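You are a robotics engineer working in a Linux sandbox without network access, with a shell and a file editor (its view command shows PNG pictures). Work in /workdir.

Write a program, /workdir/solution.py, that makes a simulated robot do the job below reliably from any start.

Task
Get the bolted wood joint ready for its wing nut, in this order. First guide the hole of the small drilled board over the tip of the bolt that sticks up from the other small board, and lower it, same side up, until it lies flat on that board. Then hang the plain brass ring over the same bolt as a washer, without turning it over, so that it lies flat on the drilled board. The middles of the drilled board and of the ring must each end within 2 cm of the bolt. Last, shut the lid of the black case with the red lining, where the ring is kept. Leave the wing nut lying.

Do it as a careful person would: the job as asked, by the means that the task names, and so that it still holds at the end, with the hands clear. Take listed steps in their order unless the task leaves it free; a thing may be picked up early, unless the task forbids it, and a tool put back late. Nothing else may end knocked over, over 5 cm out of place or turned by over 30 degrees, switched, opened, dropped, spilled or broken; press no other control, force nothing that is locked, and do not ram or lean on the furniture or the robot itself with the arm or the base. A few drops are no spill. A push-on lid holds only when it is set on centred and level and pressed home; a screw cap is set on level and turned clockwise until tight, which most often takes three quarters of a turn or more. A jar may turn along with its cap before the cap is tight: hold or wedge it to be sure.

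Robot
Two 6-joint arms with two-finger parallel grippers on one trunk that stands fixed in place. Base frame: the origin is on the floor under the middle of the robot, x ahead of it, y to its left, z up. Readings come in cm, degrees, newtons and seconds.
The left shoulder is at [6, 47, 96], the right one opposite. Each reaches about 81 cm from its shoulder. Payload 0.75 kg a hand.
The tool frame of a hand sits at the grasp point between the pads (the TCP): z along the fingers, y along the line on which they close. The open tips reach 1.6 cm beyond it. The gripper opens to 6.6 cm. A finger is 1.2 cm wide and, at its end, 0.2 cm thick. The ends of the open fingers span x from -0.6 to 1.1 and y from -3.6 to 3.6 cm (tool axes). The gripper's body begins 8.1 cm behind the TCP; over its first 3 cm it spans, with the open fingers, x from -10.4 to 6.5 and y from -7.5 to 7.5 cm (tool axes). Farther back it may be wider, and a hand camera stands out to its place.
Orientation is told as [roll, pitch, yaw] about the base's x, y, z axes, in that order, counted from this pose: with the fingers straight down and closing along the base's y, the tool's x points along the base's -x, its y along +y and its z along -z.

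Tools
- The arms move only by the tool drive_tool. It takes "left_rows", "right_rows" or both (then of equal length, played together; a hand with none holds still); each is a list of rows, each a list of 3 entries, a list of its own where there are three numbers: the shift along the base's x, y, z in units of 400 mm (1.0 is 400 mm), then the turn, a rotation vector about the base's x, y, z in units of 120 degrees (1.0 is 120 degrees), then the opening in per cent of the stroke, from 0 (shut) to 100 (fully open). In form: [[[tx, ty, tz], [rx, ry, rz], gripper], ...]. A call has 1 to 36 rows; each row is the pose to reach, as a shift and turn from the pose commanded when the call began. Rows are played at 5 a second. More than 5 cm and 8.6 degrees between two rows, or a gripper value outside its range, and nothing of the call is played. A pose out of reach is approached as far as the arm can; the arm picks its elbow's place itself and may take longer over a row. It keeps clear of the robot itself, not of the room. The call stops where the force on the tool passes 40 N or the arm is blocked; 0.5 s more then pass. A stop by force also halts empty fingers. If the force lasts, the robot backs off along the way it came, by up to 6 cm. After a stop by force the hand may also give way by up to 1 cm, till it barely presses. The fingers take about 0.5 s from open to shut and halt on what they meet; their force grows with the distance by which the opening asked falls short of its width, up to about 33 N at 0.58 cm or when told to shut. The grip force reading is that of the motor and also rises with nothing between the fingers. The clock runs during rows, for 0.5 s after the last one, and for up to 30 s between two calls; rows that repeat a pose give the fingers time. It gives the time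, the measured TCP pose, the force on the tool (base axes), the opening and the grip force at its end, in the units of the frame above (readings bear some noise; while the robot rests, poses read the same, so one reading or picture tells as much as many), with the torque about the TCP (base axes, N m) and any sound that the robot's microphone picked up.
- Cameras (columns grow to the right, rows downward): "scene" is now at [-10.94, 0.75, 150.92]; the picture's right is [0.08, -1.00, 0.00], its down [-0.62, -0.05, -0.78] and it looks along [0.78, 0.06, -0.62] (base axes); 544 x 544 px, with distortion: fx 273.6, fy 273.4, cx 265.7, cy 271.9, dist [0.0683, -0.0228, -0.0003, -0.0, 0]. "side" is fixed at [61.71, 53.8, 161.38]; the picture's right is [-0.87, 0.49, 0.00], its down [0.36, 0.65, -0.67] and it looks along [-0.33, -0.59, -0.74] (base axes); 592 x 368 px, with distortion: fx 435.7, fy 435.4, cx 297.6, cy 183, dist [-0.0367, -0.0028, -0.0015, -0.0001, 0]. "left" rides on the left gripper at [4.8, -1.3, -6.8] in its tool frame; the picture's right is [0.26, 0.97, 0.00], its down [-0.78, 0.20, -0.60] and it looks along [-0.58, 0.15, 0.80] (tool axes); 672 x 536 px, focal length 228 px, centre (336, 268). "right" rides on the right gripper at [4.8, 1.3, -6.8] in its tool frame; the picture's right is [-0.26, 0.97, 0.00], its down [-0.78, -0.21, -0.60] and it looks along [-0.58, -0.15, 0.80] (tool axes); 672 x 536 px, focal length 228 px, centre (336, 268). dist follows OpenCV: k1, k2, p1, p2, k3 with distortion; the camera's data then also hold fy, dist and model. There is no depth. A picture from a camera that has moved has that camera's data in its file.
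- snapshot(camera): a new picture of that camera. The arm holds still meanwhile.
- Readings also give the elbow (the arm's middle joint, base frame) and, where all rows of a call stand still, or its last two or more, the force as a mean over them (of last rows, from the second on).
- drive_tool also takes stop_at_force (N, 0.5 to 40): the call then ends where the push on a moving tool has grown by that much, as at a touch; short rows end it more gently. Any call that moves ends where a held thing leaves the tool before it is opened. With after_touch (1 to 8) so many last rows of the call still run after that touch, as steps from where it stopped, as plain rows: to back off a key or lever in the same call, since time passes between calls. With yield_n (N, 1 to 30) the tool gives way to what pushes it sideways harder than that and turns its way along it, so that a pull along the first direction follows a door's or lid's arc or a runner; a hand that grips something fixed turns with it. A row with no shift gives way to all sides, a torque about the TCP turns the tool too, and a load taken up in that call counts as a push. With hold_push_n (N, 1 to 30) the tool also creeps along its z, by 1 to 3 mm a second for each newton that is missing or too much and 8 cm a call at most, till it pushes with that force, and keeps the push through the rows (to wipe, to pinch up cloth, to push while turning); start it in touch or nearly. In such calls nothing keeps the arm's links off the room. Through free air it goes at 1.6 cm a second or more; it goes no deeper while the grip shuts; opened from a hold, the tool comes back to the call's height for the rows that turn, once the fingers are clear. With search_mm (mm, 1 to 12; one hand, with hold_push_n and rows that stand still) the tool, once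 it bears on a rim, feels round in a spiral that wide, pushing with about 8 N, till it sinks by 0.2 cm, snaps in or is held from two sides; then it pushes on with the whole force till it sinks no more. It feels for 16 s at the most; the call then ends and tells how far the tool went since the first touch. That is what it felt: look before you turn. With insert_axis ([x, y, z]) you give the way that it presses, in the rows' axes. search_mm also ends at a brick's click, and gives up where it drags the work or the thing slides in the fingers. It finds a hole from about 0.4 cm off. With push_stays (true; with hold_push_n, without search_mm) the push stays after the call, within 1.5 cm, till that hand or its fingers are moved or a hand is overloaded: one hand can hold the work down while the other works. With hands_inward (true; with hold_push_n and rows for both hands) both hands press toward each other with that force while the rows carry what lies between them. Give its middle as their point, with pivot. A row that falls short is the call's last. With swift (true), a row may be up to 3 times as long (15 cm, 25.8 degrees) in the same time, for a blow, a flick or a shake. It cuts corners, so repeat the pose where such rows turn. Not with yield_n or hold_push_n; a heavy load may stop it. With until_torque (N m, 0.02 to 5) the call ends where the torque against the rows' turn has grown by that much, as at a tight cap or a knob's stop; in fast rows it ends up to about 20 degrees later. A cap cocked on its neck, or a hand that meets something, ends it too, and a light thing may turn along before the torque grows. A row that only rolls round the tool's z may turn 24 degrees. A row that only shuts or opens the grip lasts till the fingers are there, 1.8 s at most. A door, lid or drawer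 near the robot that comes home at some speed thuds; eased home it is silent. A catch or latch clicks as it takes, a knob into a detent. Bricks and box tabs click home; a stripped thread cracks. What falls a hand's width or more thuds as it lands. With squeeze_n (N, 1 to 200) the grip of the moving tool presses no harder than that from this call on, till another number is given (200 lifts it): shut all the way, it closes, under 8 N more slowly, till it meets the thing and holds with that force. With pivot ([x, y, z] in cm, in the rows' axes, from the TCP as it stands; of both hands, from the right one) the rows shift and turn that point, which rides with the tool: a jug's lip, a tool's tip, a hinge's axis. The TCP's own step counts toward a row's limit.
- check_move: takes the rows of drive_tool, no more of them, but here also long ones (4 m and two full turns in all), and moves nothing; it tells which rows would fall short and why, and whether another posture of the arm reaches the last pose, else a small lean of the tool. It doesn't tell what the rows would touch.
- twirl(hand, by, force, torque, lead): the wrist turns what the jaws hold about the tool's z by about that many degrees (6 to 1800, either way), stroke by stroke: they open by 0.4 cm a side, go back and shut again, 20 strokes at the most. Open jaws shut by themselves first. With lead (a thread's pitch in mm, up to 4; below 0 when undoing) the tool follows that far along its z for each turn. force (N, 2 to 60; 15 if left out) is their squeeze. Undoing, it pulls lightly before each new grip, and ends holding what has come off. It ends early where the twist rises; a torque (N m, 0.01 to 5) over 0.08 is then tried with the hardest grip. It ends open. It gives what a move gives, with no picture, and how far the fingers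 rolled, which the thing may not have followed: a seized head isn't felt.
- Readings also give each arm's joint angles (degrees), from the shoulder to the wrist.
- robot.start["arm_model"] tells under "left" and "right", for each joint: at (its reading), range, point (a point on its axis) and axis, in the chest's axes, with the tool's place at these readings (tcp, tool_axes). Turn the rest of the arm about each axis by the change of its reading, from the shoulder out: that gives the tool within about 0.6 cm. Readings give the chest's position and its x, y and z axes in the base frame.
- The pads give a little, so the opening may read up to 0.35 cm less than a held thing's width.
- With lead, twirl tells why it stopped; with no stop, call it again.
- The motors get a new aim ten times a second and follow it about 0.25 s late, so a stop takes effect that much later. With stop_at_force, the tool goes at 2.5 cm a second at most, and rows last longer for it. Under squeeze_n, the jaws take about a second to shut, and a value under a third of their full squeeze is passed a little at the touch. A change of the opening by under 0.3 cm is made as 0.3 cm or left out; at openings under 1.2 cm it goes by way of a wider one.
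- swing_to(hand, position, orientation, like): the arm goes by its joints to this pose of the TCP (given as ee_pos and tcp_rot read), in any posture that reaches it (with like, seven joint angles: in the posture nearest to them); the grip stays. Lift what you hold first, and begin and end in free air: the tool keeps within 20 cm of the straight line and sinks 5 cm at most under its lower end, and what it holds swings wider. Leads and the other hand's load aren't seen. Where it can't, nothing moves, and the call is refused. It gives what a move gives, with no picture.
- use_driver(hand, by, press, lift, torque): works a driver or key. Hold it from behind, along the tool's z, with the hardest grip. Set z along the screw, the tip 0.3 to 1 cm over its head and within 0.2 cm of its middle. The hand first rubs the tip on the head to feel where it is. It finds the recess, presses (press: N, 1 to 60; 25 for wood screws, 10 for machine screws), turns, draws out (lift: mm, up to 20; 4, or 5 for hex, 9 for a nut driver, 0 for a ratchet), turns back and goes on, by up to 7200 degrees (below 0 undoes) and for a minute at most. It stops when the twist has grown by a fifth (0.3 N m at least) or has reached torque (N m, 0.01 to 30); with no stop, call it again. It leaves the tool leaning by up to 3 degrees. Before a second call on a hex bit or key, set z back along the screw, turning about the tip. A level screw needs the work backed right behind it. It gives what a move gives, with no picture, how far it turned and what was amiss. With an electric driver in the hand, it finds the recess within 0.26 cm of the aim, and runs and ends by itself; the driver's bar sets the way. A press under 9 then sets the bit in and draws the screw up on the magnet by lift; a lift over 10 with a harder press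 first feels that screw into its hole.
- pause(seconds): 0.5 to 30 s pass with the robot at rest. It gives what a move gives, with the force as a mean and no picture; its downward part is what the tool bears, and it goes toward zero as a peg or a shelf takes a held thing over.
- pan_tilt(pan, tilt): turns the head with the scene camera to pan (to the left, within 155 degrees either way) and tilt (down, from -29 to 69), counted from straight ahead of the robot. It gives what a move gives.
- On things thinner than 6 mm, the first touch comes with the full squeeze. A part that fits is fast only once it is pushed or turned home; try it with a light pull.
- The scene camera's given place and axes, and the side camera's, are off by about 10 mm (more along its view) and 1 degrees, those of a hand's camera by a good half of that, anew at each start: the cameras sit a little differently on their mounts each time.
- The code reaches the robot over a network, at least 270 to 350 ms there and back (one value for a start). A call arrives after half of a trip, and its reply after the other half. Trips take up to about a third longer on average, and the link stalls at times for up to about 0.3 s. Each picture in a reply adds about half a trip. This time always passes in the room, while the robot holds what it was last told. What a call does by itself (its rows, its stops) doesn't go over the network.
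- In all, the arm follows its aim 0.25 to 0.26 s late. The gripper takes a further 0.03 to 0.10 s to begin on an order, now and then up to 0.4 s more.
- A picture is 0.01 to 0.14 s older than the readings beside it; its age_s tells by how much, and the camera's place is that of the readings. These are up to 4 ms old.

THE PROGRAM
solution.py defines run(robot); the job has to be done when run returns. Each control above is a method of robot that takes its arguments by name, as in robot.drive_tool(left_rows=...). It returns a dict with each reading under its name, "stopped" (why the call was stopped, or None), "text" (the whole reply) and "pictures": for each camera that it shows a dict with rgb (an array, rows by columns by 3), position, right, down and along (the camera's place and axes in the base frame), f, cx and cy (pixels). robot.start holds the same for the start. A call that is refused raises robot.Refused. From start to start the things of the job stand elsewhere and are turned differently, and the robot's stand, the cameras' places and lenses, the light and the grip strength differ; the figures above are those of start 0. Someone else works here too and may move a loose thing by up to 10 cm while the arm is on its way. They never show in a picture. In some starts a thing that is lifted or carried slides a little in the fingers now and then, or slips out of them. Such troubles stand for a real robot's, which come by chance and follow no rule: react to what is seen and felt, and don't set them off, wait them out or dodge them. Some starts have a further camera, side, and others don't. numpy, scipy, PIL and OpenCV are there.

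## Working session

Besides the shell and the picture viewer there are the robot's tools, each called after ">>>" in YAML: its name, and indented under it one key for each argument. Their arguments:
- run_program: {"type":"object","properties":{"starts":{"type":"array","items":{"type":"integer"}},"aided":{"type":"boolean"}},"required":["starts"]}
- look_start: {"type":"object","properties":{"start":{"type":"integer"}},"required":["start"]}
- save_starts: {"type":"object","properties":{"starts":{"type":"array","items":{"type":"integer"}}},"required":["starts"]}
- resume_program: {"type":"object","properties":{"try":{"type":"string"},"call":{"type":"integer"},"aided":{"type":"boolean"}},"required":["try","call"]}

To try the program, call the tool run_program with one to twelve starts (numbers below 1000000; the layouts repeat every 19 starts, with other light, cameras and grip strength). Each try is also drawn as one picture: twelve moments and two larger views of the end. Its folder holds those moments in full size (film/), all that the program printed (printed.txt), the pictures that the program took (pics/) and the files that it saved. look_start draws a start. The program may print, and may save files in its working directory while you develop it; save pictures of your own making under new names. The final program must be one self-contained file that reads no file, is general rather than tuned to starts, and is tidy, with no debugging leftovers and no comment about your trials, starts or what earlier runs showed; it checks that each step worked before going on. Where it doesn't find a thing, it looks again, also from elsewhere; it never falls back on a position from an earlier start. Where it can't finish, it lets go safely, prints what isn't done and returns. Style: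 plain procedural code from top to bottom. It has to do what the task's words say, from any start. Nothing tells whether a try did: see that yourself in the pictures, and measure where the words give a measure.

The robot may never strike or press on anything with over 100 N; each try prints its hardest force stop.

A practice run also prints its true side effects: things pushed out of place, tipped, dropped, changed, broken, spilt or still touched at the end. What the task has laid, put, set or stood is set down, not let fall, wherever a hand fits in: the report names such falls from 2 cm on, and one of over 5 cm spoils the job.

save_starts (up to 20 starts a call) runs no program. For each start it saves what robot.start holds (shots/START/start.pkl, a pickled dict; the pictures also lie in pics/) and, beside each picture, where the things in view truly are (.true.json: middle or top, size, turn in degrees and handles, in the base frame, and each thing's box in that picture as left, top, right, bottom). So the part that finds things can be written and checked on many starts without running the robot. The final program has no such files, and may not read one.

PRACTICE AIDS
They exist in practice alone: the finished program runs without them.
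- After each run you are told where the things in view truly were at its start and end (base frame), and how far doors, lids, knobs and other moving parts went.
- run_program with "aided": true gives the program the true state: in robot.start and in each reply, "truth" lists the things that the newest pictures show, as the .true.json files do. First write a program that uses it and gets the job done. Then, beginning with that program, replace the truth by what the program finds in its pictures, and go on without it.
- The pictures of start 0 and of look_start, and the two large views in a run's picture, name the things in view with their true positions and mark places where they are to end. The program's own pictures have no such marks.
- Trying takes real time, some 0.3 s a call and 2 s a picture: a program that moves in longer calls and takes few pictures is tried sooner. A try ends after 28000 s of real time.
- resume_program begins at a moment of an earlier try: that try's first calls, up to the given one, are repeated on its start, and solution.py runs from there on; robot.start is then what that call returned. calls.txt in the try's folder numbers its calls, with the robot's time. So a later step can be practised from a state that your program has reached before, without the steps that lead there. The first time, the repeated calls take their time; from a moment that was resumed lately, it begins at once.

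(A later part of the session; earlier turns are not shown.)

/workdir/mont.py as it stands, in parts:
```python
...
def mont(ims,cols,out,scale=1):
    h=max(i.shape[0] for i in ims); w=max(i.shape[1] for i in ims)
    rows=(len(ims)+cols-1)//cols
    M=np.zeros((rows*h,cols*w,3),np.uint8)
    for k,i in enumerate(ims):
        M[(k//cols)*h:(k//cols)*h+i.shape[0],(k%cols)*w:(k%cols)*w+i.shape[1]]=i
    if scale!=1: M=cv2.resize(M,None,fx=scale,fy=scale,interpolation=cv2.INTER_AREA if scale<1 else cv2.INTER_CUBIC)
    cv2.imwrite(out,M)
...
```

```bash
cd /workdir; cat runs/004_start3/log.txt | sed 's/  */ /g'
```

```text
runin 2
cmd [ 0. 0. 0. -0. -0. 0.] q [ 0.07 -2.91 1.06 -0.43 -0.49 0.59] p [-0.19 0.01 2.07]
cmd [ 0. 0. 0. -0. -0. 0.] q [ 0.1 -2.33 0.48 -0.07 -0.39 0.41] p [-0.16 -0.22 1.82]
cmd [ 0. 0. 0. -0. -0. 0.] q [-0.09 -2.67 0.74 -0.17 -0.51 0.28] p [-0.05 -0.03 2.01]
cmd [ 0. 0. 0. -0. -0. 0.] q [-0.27 -2.67 0.63 0.13 -0.37 -0.08] p [0.02 0.06 2.03]
cmd [ 0. 0. 0. -0. -0. 0.] q [-0.07 -2.31 0.7 -0.17 -0.55 0.15] p [-0.05 -0.07 1.69]
runin 6
cmd [ 0. 0. 0. -0. -0. 0.] q [-0.13 -2.49 0.5 0.01 -0.46 -0.13] p [-0.01 -0.09 1.96]
cmd [ 0. 0. 0. -0. -0. 0.] q [-0.06 -2.59 0.83 -0.1 -0.63 0.24] p [-0.1 -0.07 1.88]
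cmd [ 0. 0. 0. -0. -0. 0.] q [-0.06 -2.74 0.95 -0.21 -0.63 0.03] p [-0.1 -0.01 1.96]
cmd [ 0. 0. 0. -0. -0. 0.] q [ 0.03 -2.46 0.42 -0.07 -0.3 -0.05] p [-0.11 -0.17 1.98]
cmd [ 0. 0. 0. -0. -0. 0.] q [ 0.02 -2.48 0.62 -0.16 -0.44 0.13] p [-0.11 -0.12 1.89]
rest
cmd [ 0. 0. 0. -0. -0. 0.] q [ 0.06 -2.45 0.67 -0.27 -0.41 0.26] p [-0.13 -0.11 1.84]
cmd [ 0. 0. 0. -0. -0. 0.] q [ 0.06 -2.45 0.71 -0.15 -0.43 0.12] p [-0.17 -0.12 1.8 ]
cmd [ 0. 0. 0. -0. -0. 0.] q [ 0.11 -2.41 0.72 -0.25 -0.37 0.24] p [-0.19 -0.12 1.76]
stairs
cmd [ 0.05 0.12 0.07 -0.07 -0.07 0.07] q [ 0.18 -2.28 0.57 -0.31 -0.28 0.41] p [-0.2 -0.18 1.73]
cmd [ 0.1 0.24 0.14 -0.14 -0.14 0.14] q [ 0.16 -2.2 0.78 -0.4 -0.56 0.55] p [-0.19 -0.17 1.55]
cmd [ 0.15 0.36 0.21 -0.21 -0.21 0.21] q [ 0.2 -2.18 0.9 -0.48 -0.79 0.68] p [-0.2 -0.22 1.5 ]
cmd [ 0.2 0.48 0.28 -0.28 -0.28 0.28] q [ 0.2 -1.96 1.03 -0.52 -0.83 0.66] p [-0.22 -0.18 1.21]
cmd [ 0.25 0.6 0.35 -0.35 -0.35 0.35] q [ 0.18 -1.92 1.15 -0.52 -1.21 0.52] p [-0.19 -0.24 1.13]
cmd [ 0.3 0.72 0.42 -0.42 -0.42 0.42] q [ 0.28 -1.83 1.34 -0.9 -1.32 0.93] p [-0.22 -0.23 0.97]
cmd [ 0.35 0.84 0.49 -0.49 -0.49 0.49] q [ 0.38 -1.7 1.46 -0.94 -1.4 1.04] p [-0.3 -0.27 0.79]
cmd [ 0.4 0.96 0.56 -0.56 -0.56 0.56] q [ 0.43 -1.34 1.42 -0.71 -1.36 0.73] p [-0.39 -0.33 0.43]
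cmd [ 0.45 1.08 0.63 -0.63 -0.63 0.63] q [ 0.42 -1.3 1.39 -0.61 -1.32 0.66] p [-0.4 -0.33 0.39]
cmd [ 0.5 1.2 0.7 -0.7 -0.7 0.7] q [ 0.45 -1.3 1.51 -0.66 -1.42 0.76] p [-0.43 -0.33 0.33]
cmd [ 0.45 1.08 0.63 -0.63 -0.63 0.63] q [ 0.48 -1.26 1.52 -0.76 -1.37 0.86] p [-0.44 -0.32 0.29]
cmd [ 0.4 0.96 0.56 -0.56 -0.56 0.56] q [ 0.47 -1.19 1.45 -0.62 -1.35 0.68] p [-0.45 -0.35 0.25]
cmd [ 0.35 0.84 0.49 -0.49 -0.49 0.49] q [ 0.49 -1.2 1.54 -0.86 -1.35 0.95] p [-0.43 -0.3 0.23]
cmd [ 0.3 0.72 0.42 -0.42 -0.42 0.42] q [ 0.49 -1.14 1.45 -0.78 -1.22 0.81] p [-0.44 -0.3 0.21]
cmd [ 0.25 0.6 0.35 -0.35 -0.35 0.35] q [ 0.46 -1.18 1.52 -0.74 -1.3 0.69] p [-0.44 -0.29 0.21]
cmd [ 0.2 0.48 0.28 -0.28 -0.28 0.28] q [ 0.36 -1.2 1.53 -0.43 -1.31 0.42] p [-0.44 -0.26 0.18]
cmd [ 0.15 0.36 0.21 -0.21 -0.21 0.21] q [ 0.35 -1.19 1.46 -0.34 -1.16 0.25] p [-0.45 -0.24 0.19]
cmd [ 0.1 0.24 0.14 -0.14 -0.14 0.14] q [ 0.26 -1.12 1.16 -0.28 -0.77 0.06] p [-0.37 -0.17 0.26]
cmd [ 0.05 0.12 0.07 -0.07 -0.07 0.07] q [ 0.06 -1.17 1.12 -0.08 -0.71 -0.09] p [-0.27 -0.06 0.31]
cmd [ 0. 0. 0. -0. -0. 0.] q [ 0.05 -1.19 1.07 -0.02 -0.69 -0.08] p [-0.26 -0.07 0.35]
cmd [-0.05 -0.12 -0.07 0.07 0.07 -0.07] q [ 0.04 -1.2 1.02 0. -0.46 -0.03] p [-0.27 -0.01 0.37]
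cmd [-0.1 -0.24 -0.14 0.14 0.14 -0.14] q [ 0.01 -1.23 0.99 0.06 -0.46 -0.02] p [-0.26 -0.01 0.41]
cmd [-0.15 -0.36 -0.21 0.21 0.21 -0.21] q [ 0.01 -1.26 0.97 -0.02 -0.47 0.01] p [-0.23 -0.01 0.46]
cmd [-0.2 -0.48 -0.28 0.28 0.28 -0.28] q [-0.1 -1.29 0.95 0.04 -0.47 -0.31] p [-0.16 0.05 0.5 ]
cmd [-0.25 -0.6 -0.35 0.35 0.35 -0.35] q [-0.11 -1.34 0.91 0.09 -0.26 -0.38] p [-0.18 0.1 0.54]
cmd [-0.3 -0.72 -0.42 0.42 0.42 -0.42] q [-0.14 -1.36 0.81 0.17 -0.2 -0.41] p [-0.16 0.09 0.61]
cmd [-0.35 -0.84 -0.49 0.49 0.49 -0.49] q [-0.21 -1.36 0.69 0.39 0.03 -0.37] p [-0.16 0.14 0.63]
cmd [-0.4 -0.96 -0.56 0.56 0.56 -0.56] q [-0.27 -1.38 0.66 0.47 0.02 -0.41] p [-0.12 0.16 0.67]
cmd [-0.45 -1.08 -0.63 0.63 0.63 -0.63] q [-0.32 -1.36 0.49 0.53 0.14 -0.54] p [-0.07 0.16 0.74]
cmd [-0.5 -1.2 -0.7 0.7 0.7 -0.7] q [-0.36 -1.48 0.5 0.55 0.08 -0.62] p [-0.04 0.17 0.85]
cmd [-0.55 -1.32 -0.77 0.77 0.77 -0.77] q [-0.39 -1.54 0.16 0.75 0.36 -0.9 ] p [-0.01 0.13 1.08]
cmd [-0.6 -1.44 -0.84 0.84 0.84 -0.84] q [-0.38 -1.58 0.07 0.72 0.37 -0.82] p [0.01 0.1 1.17]
cmd [-0.65 -1.56 -0.91 0.91 0.91 -0.91] q [-0.42 -1.59 -0.08 0.81 0.47 -0.88] p [0.04 0.09 1.26]
cmd [-0.7 -1.68 -0.98 0.98 0.98 -0.98] q [-0.44 -1.63 -0.45 0.94 0.65 -0.68] p [0.1 0.02 1.5 ]
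cmd [-0.75 -1.8 -1.05 1.05 1.05 -1.05] q [-0.48 -1.62 -0.86 0.93 0.98 -0.76] p [0.19 0.01 1.72]
cmd [-0.8 -1.92 -1.12 1.12 1.12 -1.12] q [-0.6 -1.69 -0.85 0.99 0.98 -0.91] p [0.26 0.09 1.77]
cmd [-0.85 -2.04 -1.19 1.19 1.19 -1.19] q [-0.68 -2. -0.8 1.04 0.91 -0.93] p [0.3 0.13 2.05]
cmd [-0.9 -2.16 -1.26 1.26 1.26 -1.26] q [-0.68 -2.03 -0.81 1.05 0.95 -0.95] p [0.3 0.14 2.08]
cmd [-0.95 -2.28 -1.33 1.33 1.33 -1.33] q [-0.81 -2.05 -0.83 1.21 1. -1.33] p [0.35 0.21 2.09]
cmd [-1. -2.4 -1.4 1.4 1.4 -1.4] q [-0.79 -2.07 -0.99 1.24 1.35 -1.31] p [0.33 0.25 2.17]
```

```bash
cd /workdir && ls -la . dev runs v | head -120 && cat dev/p1_motion.py && cat dev/dbg.py
```

```text
.:
total 52
drwxr-xr-x  8 agent agent 4096 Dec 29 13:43 .
drwxr-xr-x 22 root  root  4096 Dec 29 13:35 ..
drwxr-xr-x  2 agent agent 4096 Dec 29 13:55 dev
-rw-r--r--  1 agent agent  605 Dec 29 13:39 mont.py
drwxr-xr-x  2 agent agent 4096 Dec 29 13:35 pics
drwxr-xr-x  8 agent agent 4096 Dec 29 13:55 runs
drwxr-xr-x 21 agent agent 4096 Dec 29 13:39 shots
-rw-r--r--  1 agent agent 7627 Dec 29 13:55 solution.py
drwxr-xr-x  3 agent agent 4096 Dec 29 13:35 start0
-rw-r--r--  1 agent agent  770 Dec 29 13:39 summ.py
drwxr-xr-x  2 agent agent 4096 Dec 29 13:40 v
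-rw-r--r--  1 agent agent  630 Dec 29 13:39 zoom.py

dev:
total 56
drwxr-xr-x 2 agent agent 4096 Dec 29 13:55 .
drwxr-xr-x 8 agent agent 4096 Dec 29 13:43 ..
-rw-r--r-- 1 agent agent 1142 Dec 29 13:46 an1.py
-rw-r--r-- 1 agent agent 1882 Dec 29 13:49 an2.py
-rw-r--r-- 1 agent agent  509 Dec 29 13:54 an3.py
-rw-r--r-- 1 agent agent 3766 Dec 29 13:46 ba.py
-rw-r--r-- 1 agent agent  581 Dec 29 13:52 dbg.py
-rw-r--r-- 1 agent agent 1466 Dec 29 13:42 exp1.py
-rw-r--r-- 1 agent agent 1672 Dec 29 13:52 exp2.py
-rw-r--r-- 1 agent agent 1054 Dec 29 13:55 exp3.py
-rw-r--r-- 1 agent agent 2205 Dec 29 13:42 lib0.py
-rw-r--r-- 1 agent agent 5992 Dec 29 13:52 p1_motion.py
-rw-r--r-- 1 agent agent 2783 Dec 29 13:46 vis0.py

runs:
total 32
drwxr-xr-x 8 agent agent 4096 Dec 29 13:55 .
drwxr-xr-x 8 agent agent 4096 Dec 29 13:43 ..
drwxr-xr-x 4 agent agent 4096 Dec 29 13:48 002_start1
drwxr-xr-x 4 agent agent 4096 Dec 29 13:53 003_start0
drwxr-xr-x 4 agent agent 4096 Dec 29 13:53 003_start3
drwxr-xr-x 4 agent agent 4096 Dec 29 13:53 003_start5
drwxr-xr-x 4 agent agent 4096 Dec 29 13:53 003_start9
drwxr-xr-x 4 agent agent 4096 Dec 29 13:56 004_start3

v:
total 9740
drwxr-xr-x 2 agent agent    4096 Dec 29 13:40 .
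drwxr-xr-x 8 agent agent    4096 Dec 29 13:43 ..
-rw-r--r-- 1 agent agent 2772588 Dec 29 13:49 a.png
-rw-r--r-- 1 agent agent 1598108 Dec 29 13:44 b.png
-rw-r--r-- 1 agent agent 1749498 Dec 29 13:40 z.png
-rw-r--r-- 1 agent agent 2082348 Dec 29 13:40 z1.png
-rw-r--r-- 1 agent agent 1749498 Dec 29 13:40 z2.png
from types import SimpleNamespace

import cv2
import numpy as np
from scipy.ndimage import gaussian_filter1d
from scipy.optimize import least_squares
from scipy.spatial.transform import Rotation

UP = np.array([0.0, 0.0, 1.0])
FINGERS_DOWN = np.diag([-1.0, 1.0, -1.0])
JOINTS = [0, 1, 3, 4, 5, 6]
PLAY = np.array([0.22, 1.0, 0.35, 0.25, 0.2, 0.25])   # degrees by which friction holds each joint back
RUN_IN = np.array([1.0, 3.4, 1.6, 1.4, 1.2, 1.4])     # degrees that surely take up that play


class Trouble(Exception):
    """A step cannot be finished."""


# ---------------------------------------------------------------- geometry

def turn(vector):
    return Rotation.from_rotvec(vector, degrees=True).as_matrix()


def turn_between(start, end):
    return Rotation.from_matrix(end @ start.T).as_rotvec(degrees=True)


def level(heading):
    return np.array([np.cos(np.radians(heading)), np.sin(np.radians(heading)), 0.0])


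def bearing(vector):
    return np.degrees(np.arctan2(vector[1], vector[0]))


def length(vector):
    return np.linalg.norm(vector, axis=-1)


def attitude(heading, lean, spin=0.0):
    """Tool axes with the fingers leaning toward heading; a spin of 180 puts the camera on top."""
    return turn(UP * heading) @ turn([0, -lean, 0]) @ FINGERS_DOWN @ turn(UP * spin)


# ---------------------------------------------------------------- arms

def make_arm(robot, name):
    model = robot.start["arm_model"][name]
    chest, axes = np.array(robot.start["chest position"]), np.array(robot.start["chest axes"])
    arm = SimpleNamespace(
        robot=robot, name=name, grip=100, slack=np.zeros(6), skew=np.eye(3), mount=np.zeros(3), bench=None,
        zero=np.array(model["at"])[JOINTS], limits=np.array(model["range"])[JOINTS],
        points=np.array(model["point"])[JOINTS] @ axes + chest, axes=np.array(model["axis"])[JOINTS] @ axes,
        tcp=np.array(model["tcp"]) @ axes + chest,
        tool=Rotation.from_matrix((np.array(model["tool_axes"]) @ axes).T).as_matrix())
    arm.shoulder = arm.points[1]
    take_readings(arm, robot.start)
    return arm


def forward(arm, q):
    """Tool position, tool axes and Jacobian at the joint angles q."""
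    R, shift, axes, points = np.eye(3), np.zeros(3), [], []
    for axis, point, step in zip(arm.axes, arm.points, turn(arm.axes * (q - arm.zero)[:, None])):
        axes.append(R @ axis)
        points.append(R @ point + shift)
        shift = shift + R @ (point - step @ point)
        R = R @ step
    p = R @ arm.tcp + shift
    return p, R @ arm.tool, np.vstack([np.radians(np.cross(axes, p - np.array(points))).T, np.transpose(axes)])


def inverse(arm, p, R, q):
    """Joint angles near q for a tool pose, or None where it is out of reach."""
    for _ in range(40):
        at, axes, jacobian = forward(arm, q)
        error = np.r_[p - at, turn_between(axes, R)]
        if length(error) < 0.002:
            return q if np.all((q > arm.limits[:, 0]) & (q < arm.limits[:, 1])) else None
        step = np.linalg.solve(jacobian.T @ jacobian + 1e-5 * np.eye(6), jacobian.T @ error)
        q = q + step * min(1.0, 15 / np.abs(step).max())
    return None


def take_readings(arm, reply):
    arm.reply = reply
    arm.p = np.array(reply[arm.name + "_ee_pos"], float)
    read = Rotation.from_euler("xyz", reply[arm.name + "_tcp_rot"], degrees=True).as_matrix() @ FINGERS_DOWN
    q = np.array(reply[arm.name + "_joint angles"], float)[JOINTS]
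    finer = inverse(arm, arm.p, read, q)
    arm.q = q if finer is None or np.abs(finer - q).max() > 1 else finer
    arm.R = arm.skew @ read
    arm.opening = reply[arm.name + "_opening"]


def play(arm, commands, **options):
    """Drives through a list of joint commands; tells whether all of them were played."""
    here = arm.q + arm.slack
    for first in range(0, len(commands), 36):
        p0, R0, _ = forward(arm, here)
        rows = []
        for here in commands[first:first + 36]:
            p, R, _ = forward(arm, here)
            rows.append([((p - p0) / 40).tolist(), (turn_between(R0, R) / 120).tolist(), float(arm.grip)])
        take_readings(arm, arm.robot.drive_tool(**{arm.name + "_rows": rows}, **options))
        if arm.reply["stopped"]:
            arm.slack = np.zeros(6)
            return False
    return True


def line(arm, p, R, step):
    """Joint angles along the straight way to a pose."""
    p0, R0, _ = forward(arm, arm.q)
    swing = turn_between(R0, arm.skew.T @ R)
    count = int(np.ceil(max(length(p - p0) / step, length(swing) / (2.2 * step), 1)))
    path = [arm.q]
    for share in np.arange(1, count + 1) / count:
        path.append(inverse(arm, p0 + share * (p - p0), turn(share * swing) @ R0, path[-1]))
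        if path[-1] is None:
            raise Trouble(f"the {arm.name} arm does not reach {np.round(p, 1).tolist()}")
    return path


def go(arm, p=None, R=None, step=2.0, rest=0, **options):
    """Moves straight to a pose, leading each joint by its play; tells whether it went unhindered."""
    path = line(arm, arm.p if p is None else np.array(p, float), arm.R if R is None else R, step)
    slack, commands = arm.slack, []
    for before, q in zip(path, path[1:]):
        slack = np.clip(slack + 12 * (q - before), -PLAY, PLAY)
        commands.append(q + slack)
    done = play(arm, commands + commands[-1:] * rest, **options)
    if done:
        arm.slack = slack
    return done


def settle(arm, p, R, way=-UP):
    """Runs in to a near pose with every joint coming from the side from which it will go on along way."""
    q = line(arm, p, R, 2.0)[-1]
    sense = np.sign(np.linalg.solve(forward(arm, q)[2], np.r_[way, 0, 0, 0]))
    here, end = arm.q + arm.slack, q + sense * PLAY
    back = end - sense * RUN_IN
    done = play(arm, [(here + back) / 2, back, back, back, (back + end) / 2, end, end, end])
    if done:
        arm.slack = sense * PLAY
    return done


def grip(arm, opening, **options):
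    arm.grip = opening
    play(arm, [arm.q + arm.slack] * 4, **options)


import pickle, time
PICS = []
np.set_printoptions(precision=2, suppress=True, linewidth=220)
def snap(arm, tag='', cam=None):
    cam = cam or arm.name
    r = arm.robot.snapshot(camera=cam)
    p = dict(r['pictures'][cam]); p['cam'] = cam; p['tag'] = tag
    p['read'] = {k: v for k, v in r.items() if k != 'pictures'}
    p['last'] = {k: v for k, v in arm.reply.items() if k != 'pictures'}
    PICS.append(p)
    return p
def dump(robot):
    pickle.dump(dict(pics=PICS, start={k: v for k, v in robot.start.items() if k != 'pictures'}), open('data.pkl', 'wb'))
    del PICS[:]
```

```bash
cd /workdir && cat dev/exp2.py && cat dev/vis0.py && cat mont.py && cat zoom.py && cat summ.py
```

```text
def mv(arm,p,R,f=None):
    (f or go)(arm,np.array(p,float),R)
    print(arm.name,(f or go).__name__,np.array(p,float),'err',arm.p-p,turn_between(R,arm.R),'q',arm.q.round(0),arm.reply['stopped'] or '')
def truth(p,n):
    return np.array([t['centre'] for t in p['read']['truth'] if t['name']==n][0])
def run(robot):
    L,Rt=make_arm(robot,'left'),make_arm(robot,'right')
    try:
        mv(Rt,[22,-30,116],attitude(0,0))
        mv(L,[34,14,110],attitude(0,10,90))
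        R=attitude(0,30,180)
        for p in ([36,11,103],[36,16,103],[40,13,100]):
            mv(L,p,R); s=snap(L,'survey')
        hole=truth(s,'drilled board')
        for p in ([hole[0]-4,hole[1]-2,94],[hole[0]-1,hole[1],88.5]):
            mv(L,p,R); s=snap(L,'board')
        for d in ([0,0,0],[0,0,0],[.1,0,0],[0,.1,0],[-.3,-.2,.1]):
            mv(L,np.array(p)+d,R,settle); s=snap(L,'settle'); print(s['position'])
        bolt=truth(s,'board with bolt')
        mv(L,L.p+[0,0,4],R)
        R=attitude(-15,30,180)
        for p in ([bolt[0]-6,bolt[1]+5,93],[bolt[0]-3,bolt[1]+1,91]):
            mv(L,p,R); s=snap(L,'bolt')
        for g in (70,40,0,100):
            grip(L,g); snap(L,'open'); print(L.opening)
        mv(L,[30,22,104],attitude(0,20,180))
        ring=truth(snap(L,'',cam='scene'),'brass ring')
        h=bearing(ring-Rt.shoulder); R=attitude(h,35)
        for d,side in ((24,0),(20,4),(12,0),(6,0),(3,0)):
            mv(Rt,ring+[0,0,1]-d*R[:,2]+side*R[:,1],R); snap(Rt,'ring')
        mv(Rt,ring+[0,0,1]-20*R[:,2],R)
        R=attitude(20,20)
        mv(Rt,ring+[-4,-2,18],R); snap(Rt,'lid')
        mv(Rt,ring+[6,-2,21],R); snap(Rt,'lid')
    finally:
        dump(robot)
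import numpy as np, cv2
from scipy.spatial.transform import Rotation as Rot
from scipy.optimize import least_squares
from scipy.ndimage import gaussian_filter1d

def view(p):
    R=np.array([p['right'],p['down'],p['along']],float).T
    u,_,vt=np.linalg.svd(R)
    rgb=np.asarray(p['rgb']).astype(np.float32)
    return dict(c=np.array(p['position'],float),R=u@vt,f=p['f'],o=np.array([p['cx']-.5,p['cy']-.5]),rgb=rgb,
                pale=rgb@np.float32([-0.42,1,0.2]))
def project(v,P):
    X=(np.asarray(P,float)-v['c'])@v['R']
    return v['f']*X[...,:2]/np.maximum(X[...,2:],0.1)+v['o']
def onplane(v,uv,z):
    uv=np.asarray(uv,float)
    d=np.concatenate([(uv-v['o'])/v['f'],np.ones(uv.shape[:-1]+(1,))],-1)@v['R'].T
    return v['c']+d*((z-v['c'][2])/d[...,2:])
def sample(img,uv):
    uv=uv.astype(np.float32); sh=uv.shape[:-1]
    m=uv.reshape(-1,sh[-1],2)
    return cv2.remap(img,m[...,0],m[...,1],cv2.INTER_LINEAR,borderValue=(np.nan,)*3).reshape(sh+img.shape[2:])
def moved(v,x):
    w=dict(v); w['c']=v['c']+x[:3]; w['R']=Rot.from_rotvec(x[3:6],degrees=True).as_matrix()@v['R']; return w
def outline(c,yaw,L,W=5.0):
    a=np.array([np.cos(np.radians(yaw)),np.sin(np.radians(yaw)),0]); b=np.array([-a[1],a[0],0])
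    P=[];T=[];N=[]
    for n,t,dn,dt,k in ((b,a,W/2,L/2,10),(-b,a,W/2,L/2,10),(a,b,L/2,W/2,4),(-a,b,L/2,W/2,4)):
        h=(dt-.3)/k
        for s in (np.arange(k)*2+1-k)*h: P.append(c+n*dn+t*s);T.append(t*h);N.append(n)
    return np.array(P),np.array(T),np.array(N)
def edges(v,P,T,N,reach):
    p=project(v,P); t=project(v,P+T)-p
    n=np.stack([-t[:,1],t[:,0]],1); n/=np.linalg.norm(n,axis=1)[:,None]
    n*=np.sign(((project(v,P+.1*N)-p)*n).sum(1))[:,None]
    s=np.arange(-reach-6,reach+6.01,.5)
    uv=p[:,None,None]+s[None,:,None,None]*n[:,None,None]+np.linspace(-1,1,9)[None,None,:,None]*t[:,None,None]
    prof=sample(v['pale'],uv).mean(2)
    g=-gaussian_filter1d(prof,1.6,axis=1,order=1)*4; w=-gaussian_filter1d(prof,4,axis=1,order=1,truncate=3)*10
    sc=np.nan_to_num(g+w)[:,12:-12]; g=np.nan_to_num(g)
    k=sc.argmax(1)+12; i=np.arange(len(p))
    a,b,c=g[i,k-1],g[i,k],g[i,k+1]
    off=s[k]+.5*np.clip(.5*(a-c)/np.minimum(a-2*b+c,-1e-6),-1,1)
    col=sample(v['rgb'],p[:,None]+(off[:,None]+np.array([-3,3]))[...,None]*n[:,None])
    lev=np.nan_to_num(prof[i,k-6],nan=1)
    ok=(sc.max(1)>0.12*lev)&(col[:,0,0]>1.2*col[:,0,1])&(col[:,0,0]>70)&(col[:,1,0]>45)
    return p+off[:,None]*n,n,ok
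def fitcam(v,P,T,N,reaches=(14,8,4,3,2)):
    x=np.zeros(6)
    for reach in reaches:
        q,n,ok=edges(moved(v,x),P,T,N,reach)
        f=lambda x: np.r_[((project(moved(v,x),P)-q)*n).sum(1)[ok],x[:3]*.2,x[3:]*.06]
        x=least_squares(f,x,loss='soft_l1' if reach>4 else 'cauchy',f_scale=max(.4,reach/8)).x
    r=f(x)[:-6]
    return x,q[ok],r
import cv2,sys,numpy as np
def mont(ims,cols,out,scale=1):
    h=max(i.shape[0] for i in ims); w=max(i.shape[1] for i in ims)
    rows=(len(ims)+cols-1)//cols
    M=np.zeros((rows*h,cols*w,3),np.uint8)
    for k,i in enumerate(ims):
        M[(k//cols)*h:(k//cols)*h+i.shape[0],(k%cols)*w:(k%cols)*w+i.shape[1]]=i
    if scale!=1: M=cv2.resize(M,None,fx=scale,fy=scale,interpolation=cv2.INTER_AREA if scale<1 else cv2.INTER_CUBIC)
    cv2.imwrite(out,M)
if __name__=='__main__':
    out=sys.argv[1]; cols=int(sys.argv[2]); sc=float(sys.argv[3])
    mont([cv2.imread(f) for f in sys.argv[4:]],cols,out,sc)
import cv2,json,sys,numpy as np
from mont import mont
name=sys.argv[1]; cams=sys.argv[2].split(','); starts=[int(a) for a in sys.argv[3].split(',')]
ims=[]
for s in starts:
    for c in cams:
        T={t['name']:t for t in json.load(open(f'shots/{s}/pics/000_{c}.true.json'))['things']}
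        if name in T and 'box' in T[name]:
            l,t,r,b=T[name]['box']; im=cv2.imread(f'shots/{s}/pics/000_{c}.png')
            cx,cy=(l+r)/2,(t+b)/2; h=max(r-l,b-t)*0.65
            k=400/(2*h)
            ims.append(cv2.warpAffine(im,np.array([[k,0,200-k*cx],[0,k,200-k*cy]]),(400,400),flags=cv2.INTER_CUBIC))
mont(ims,4,'v/z.png')
import json,glob,pickle,sys
for s in range(19):
    T={}
    for f in glob.glob(f'shots/{s}/pics/*.true.json'):
        for t in json.load(open(f))['things']: T[t['name']]=t
    st=pickle.load(open(f'shots/{s}/start.pkl','rb'))
    print('==',s, list(st['pictures']), st['left_ee_pos'],st['right_ee_pos'],st['chest position'],st['head pan, tilt'])
    for n in ['drilled board','board with bolt','brass ring','buffing pad','red-lined case','red-lined case lid','wing nut']:
        t=T.get(n)
        if t: print('   ',n,{k:v for k,v in t.items() if k not in('name','box','moves')})
    print('    others',[(n,t['centre']) for n,t in T.items() if n not in ['drilled board','board with bolt','brass ring','buffing pad','red-lined case','red-lined case lid','wing nut']])
```

View /workdir/start0/pics/000_scene.png

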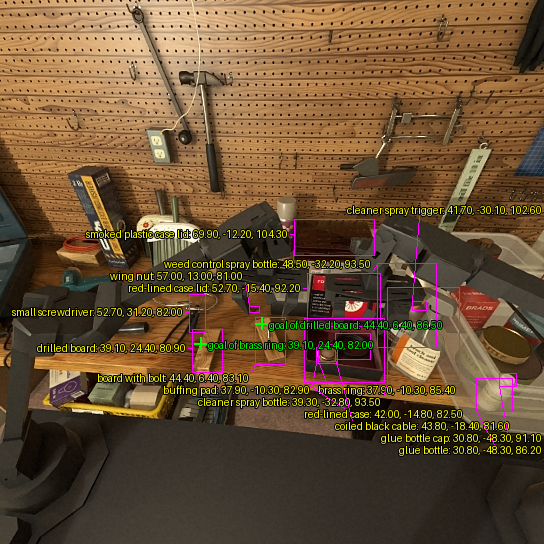

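View /workdir/start0/pics/000_side.png

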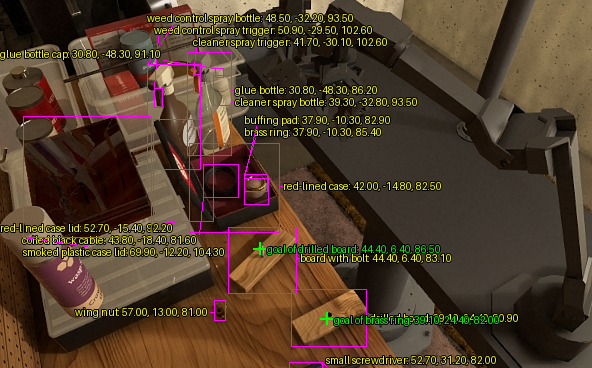

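```bash
cd /workdir && cat > dev/show.py <<'E'
import pickle,sys,cv2,numpy as np
sys.path.insert(0,'/workdir')
from mont import mont
# show.py out cols scale run:idx,idx run:tag
out,cols,sc=sys.argv[1],int(sys.argv[2]),float(sys.argv[3])
ims=[]
for a in sys.argv[4:]:
    run,sel=a.split(':')
    D=pickle.load(open(f'/workdir/runs/{run}/data.pkl','rb'))['pics']
    for s in sel.split(','):
        idx=range(len(D)) if s=='all' else [int(s)%len(D)] if s.lstrip('-').isdigit() else range(*map(int,s.split('..'))) if '..' in s else [i for i,p in enumerate(D) if p['tag']==s]
        for i in idx:
            if i>=len(D): continue
            im=np.ascontiguousarray(np.asarray(D[i]['rgb'])[...,::-1])
            cv2.putText(im,f"{run[4:]} {i} {D[i]['tag']}",(5,22),0,.7,(0,255,0),2)
            ims.append(im)
mont(ims,cols,out,sc)
E
python dev/show.py v/a.png 3 1 003_start0:0,2,3,4,10,11; python dev/show.py v/b.png 3 1 003_start0:17..23
```

```text
(no output)
```

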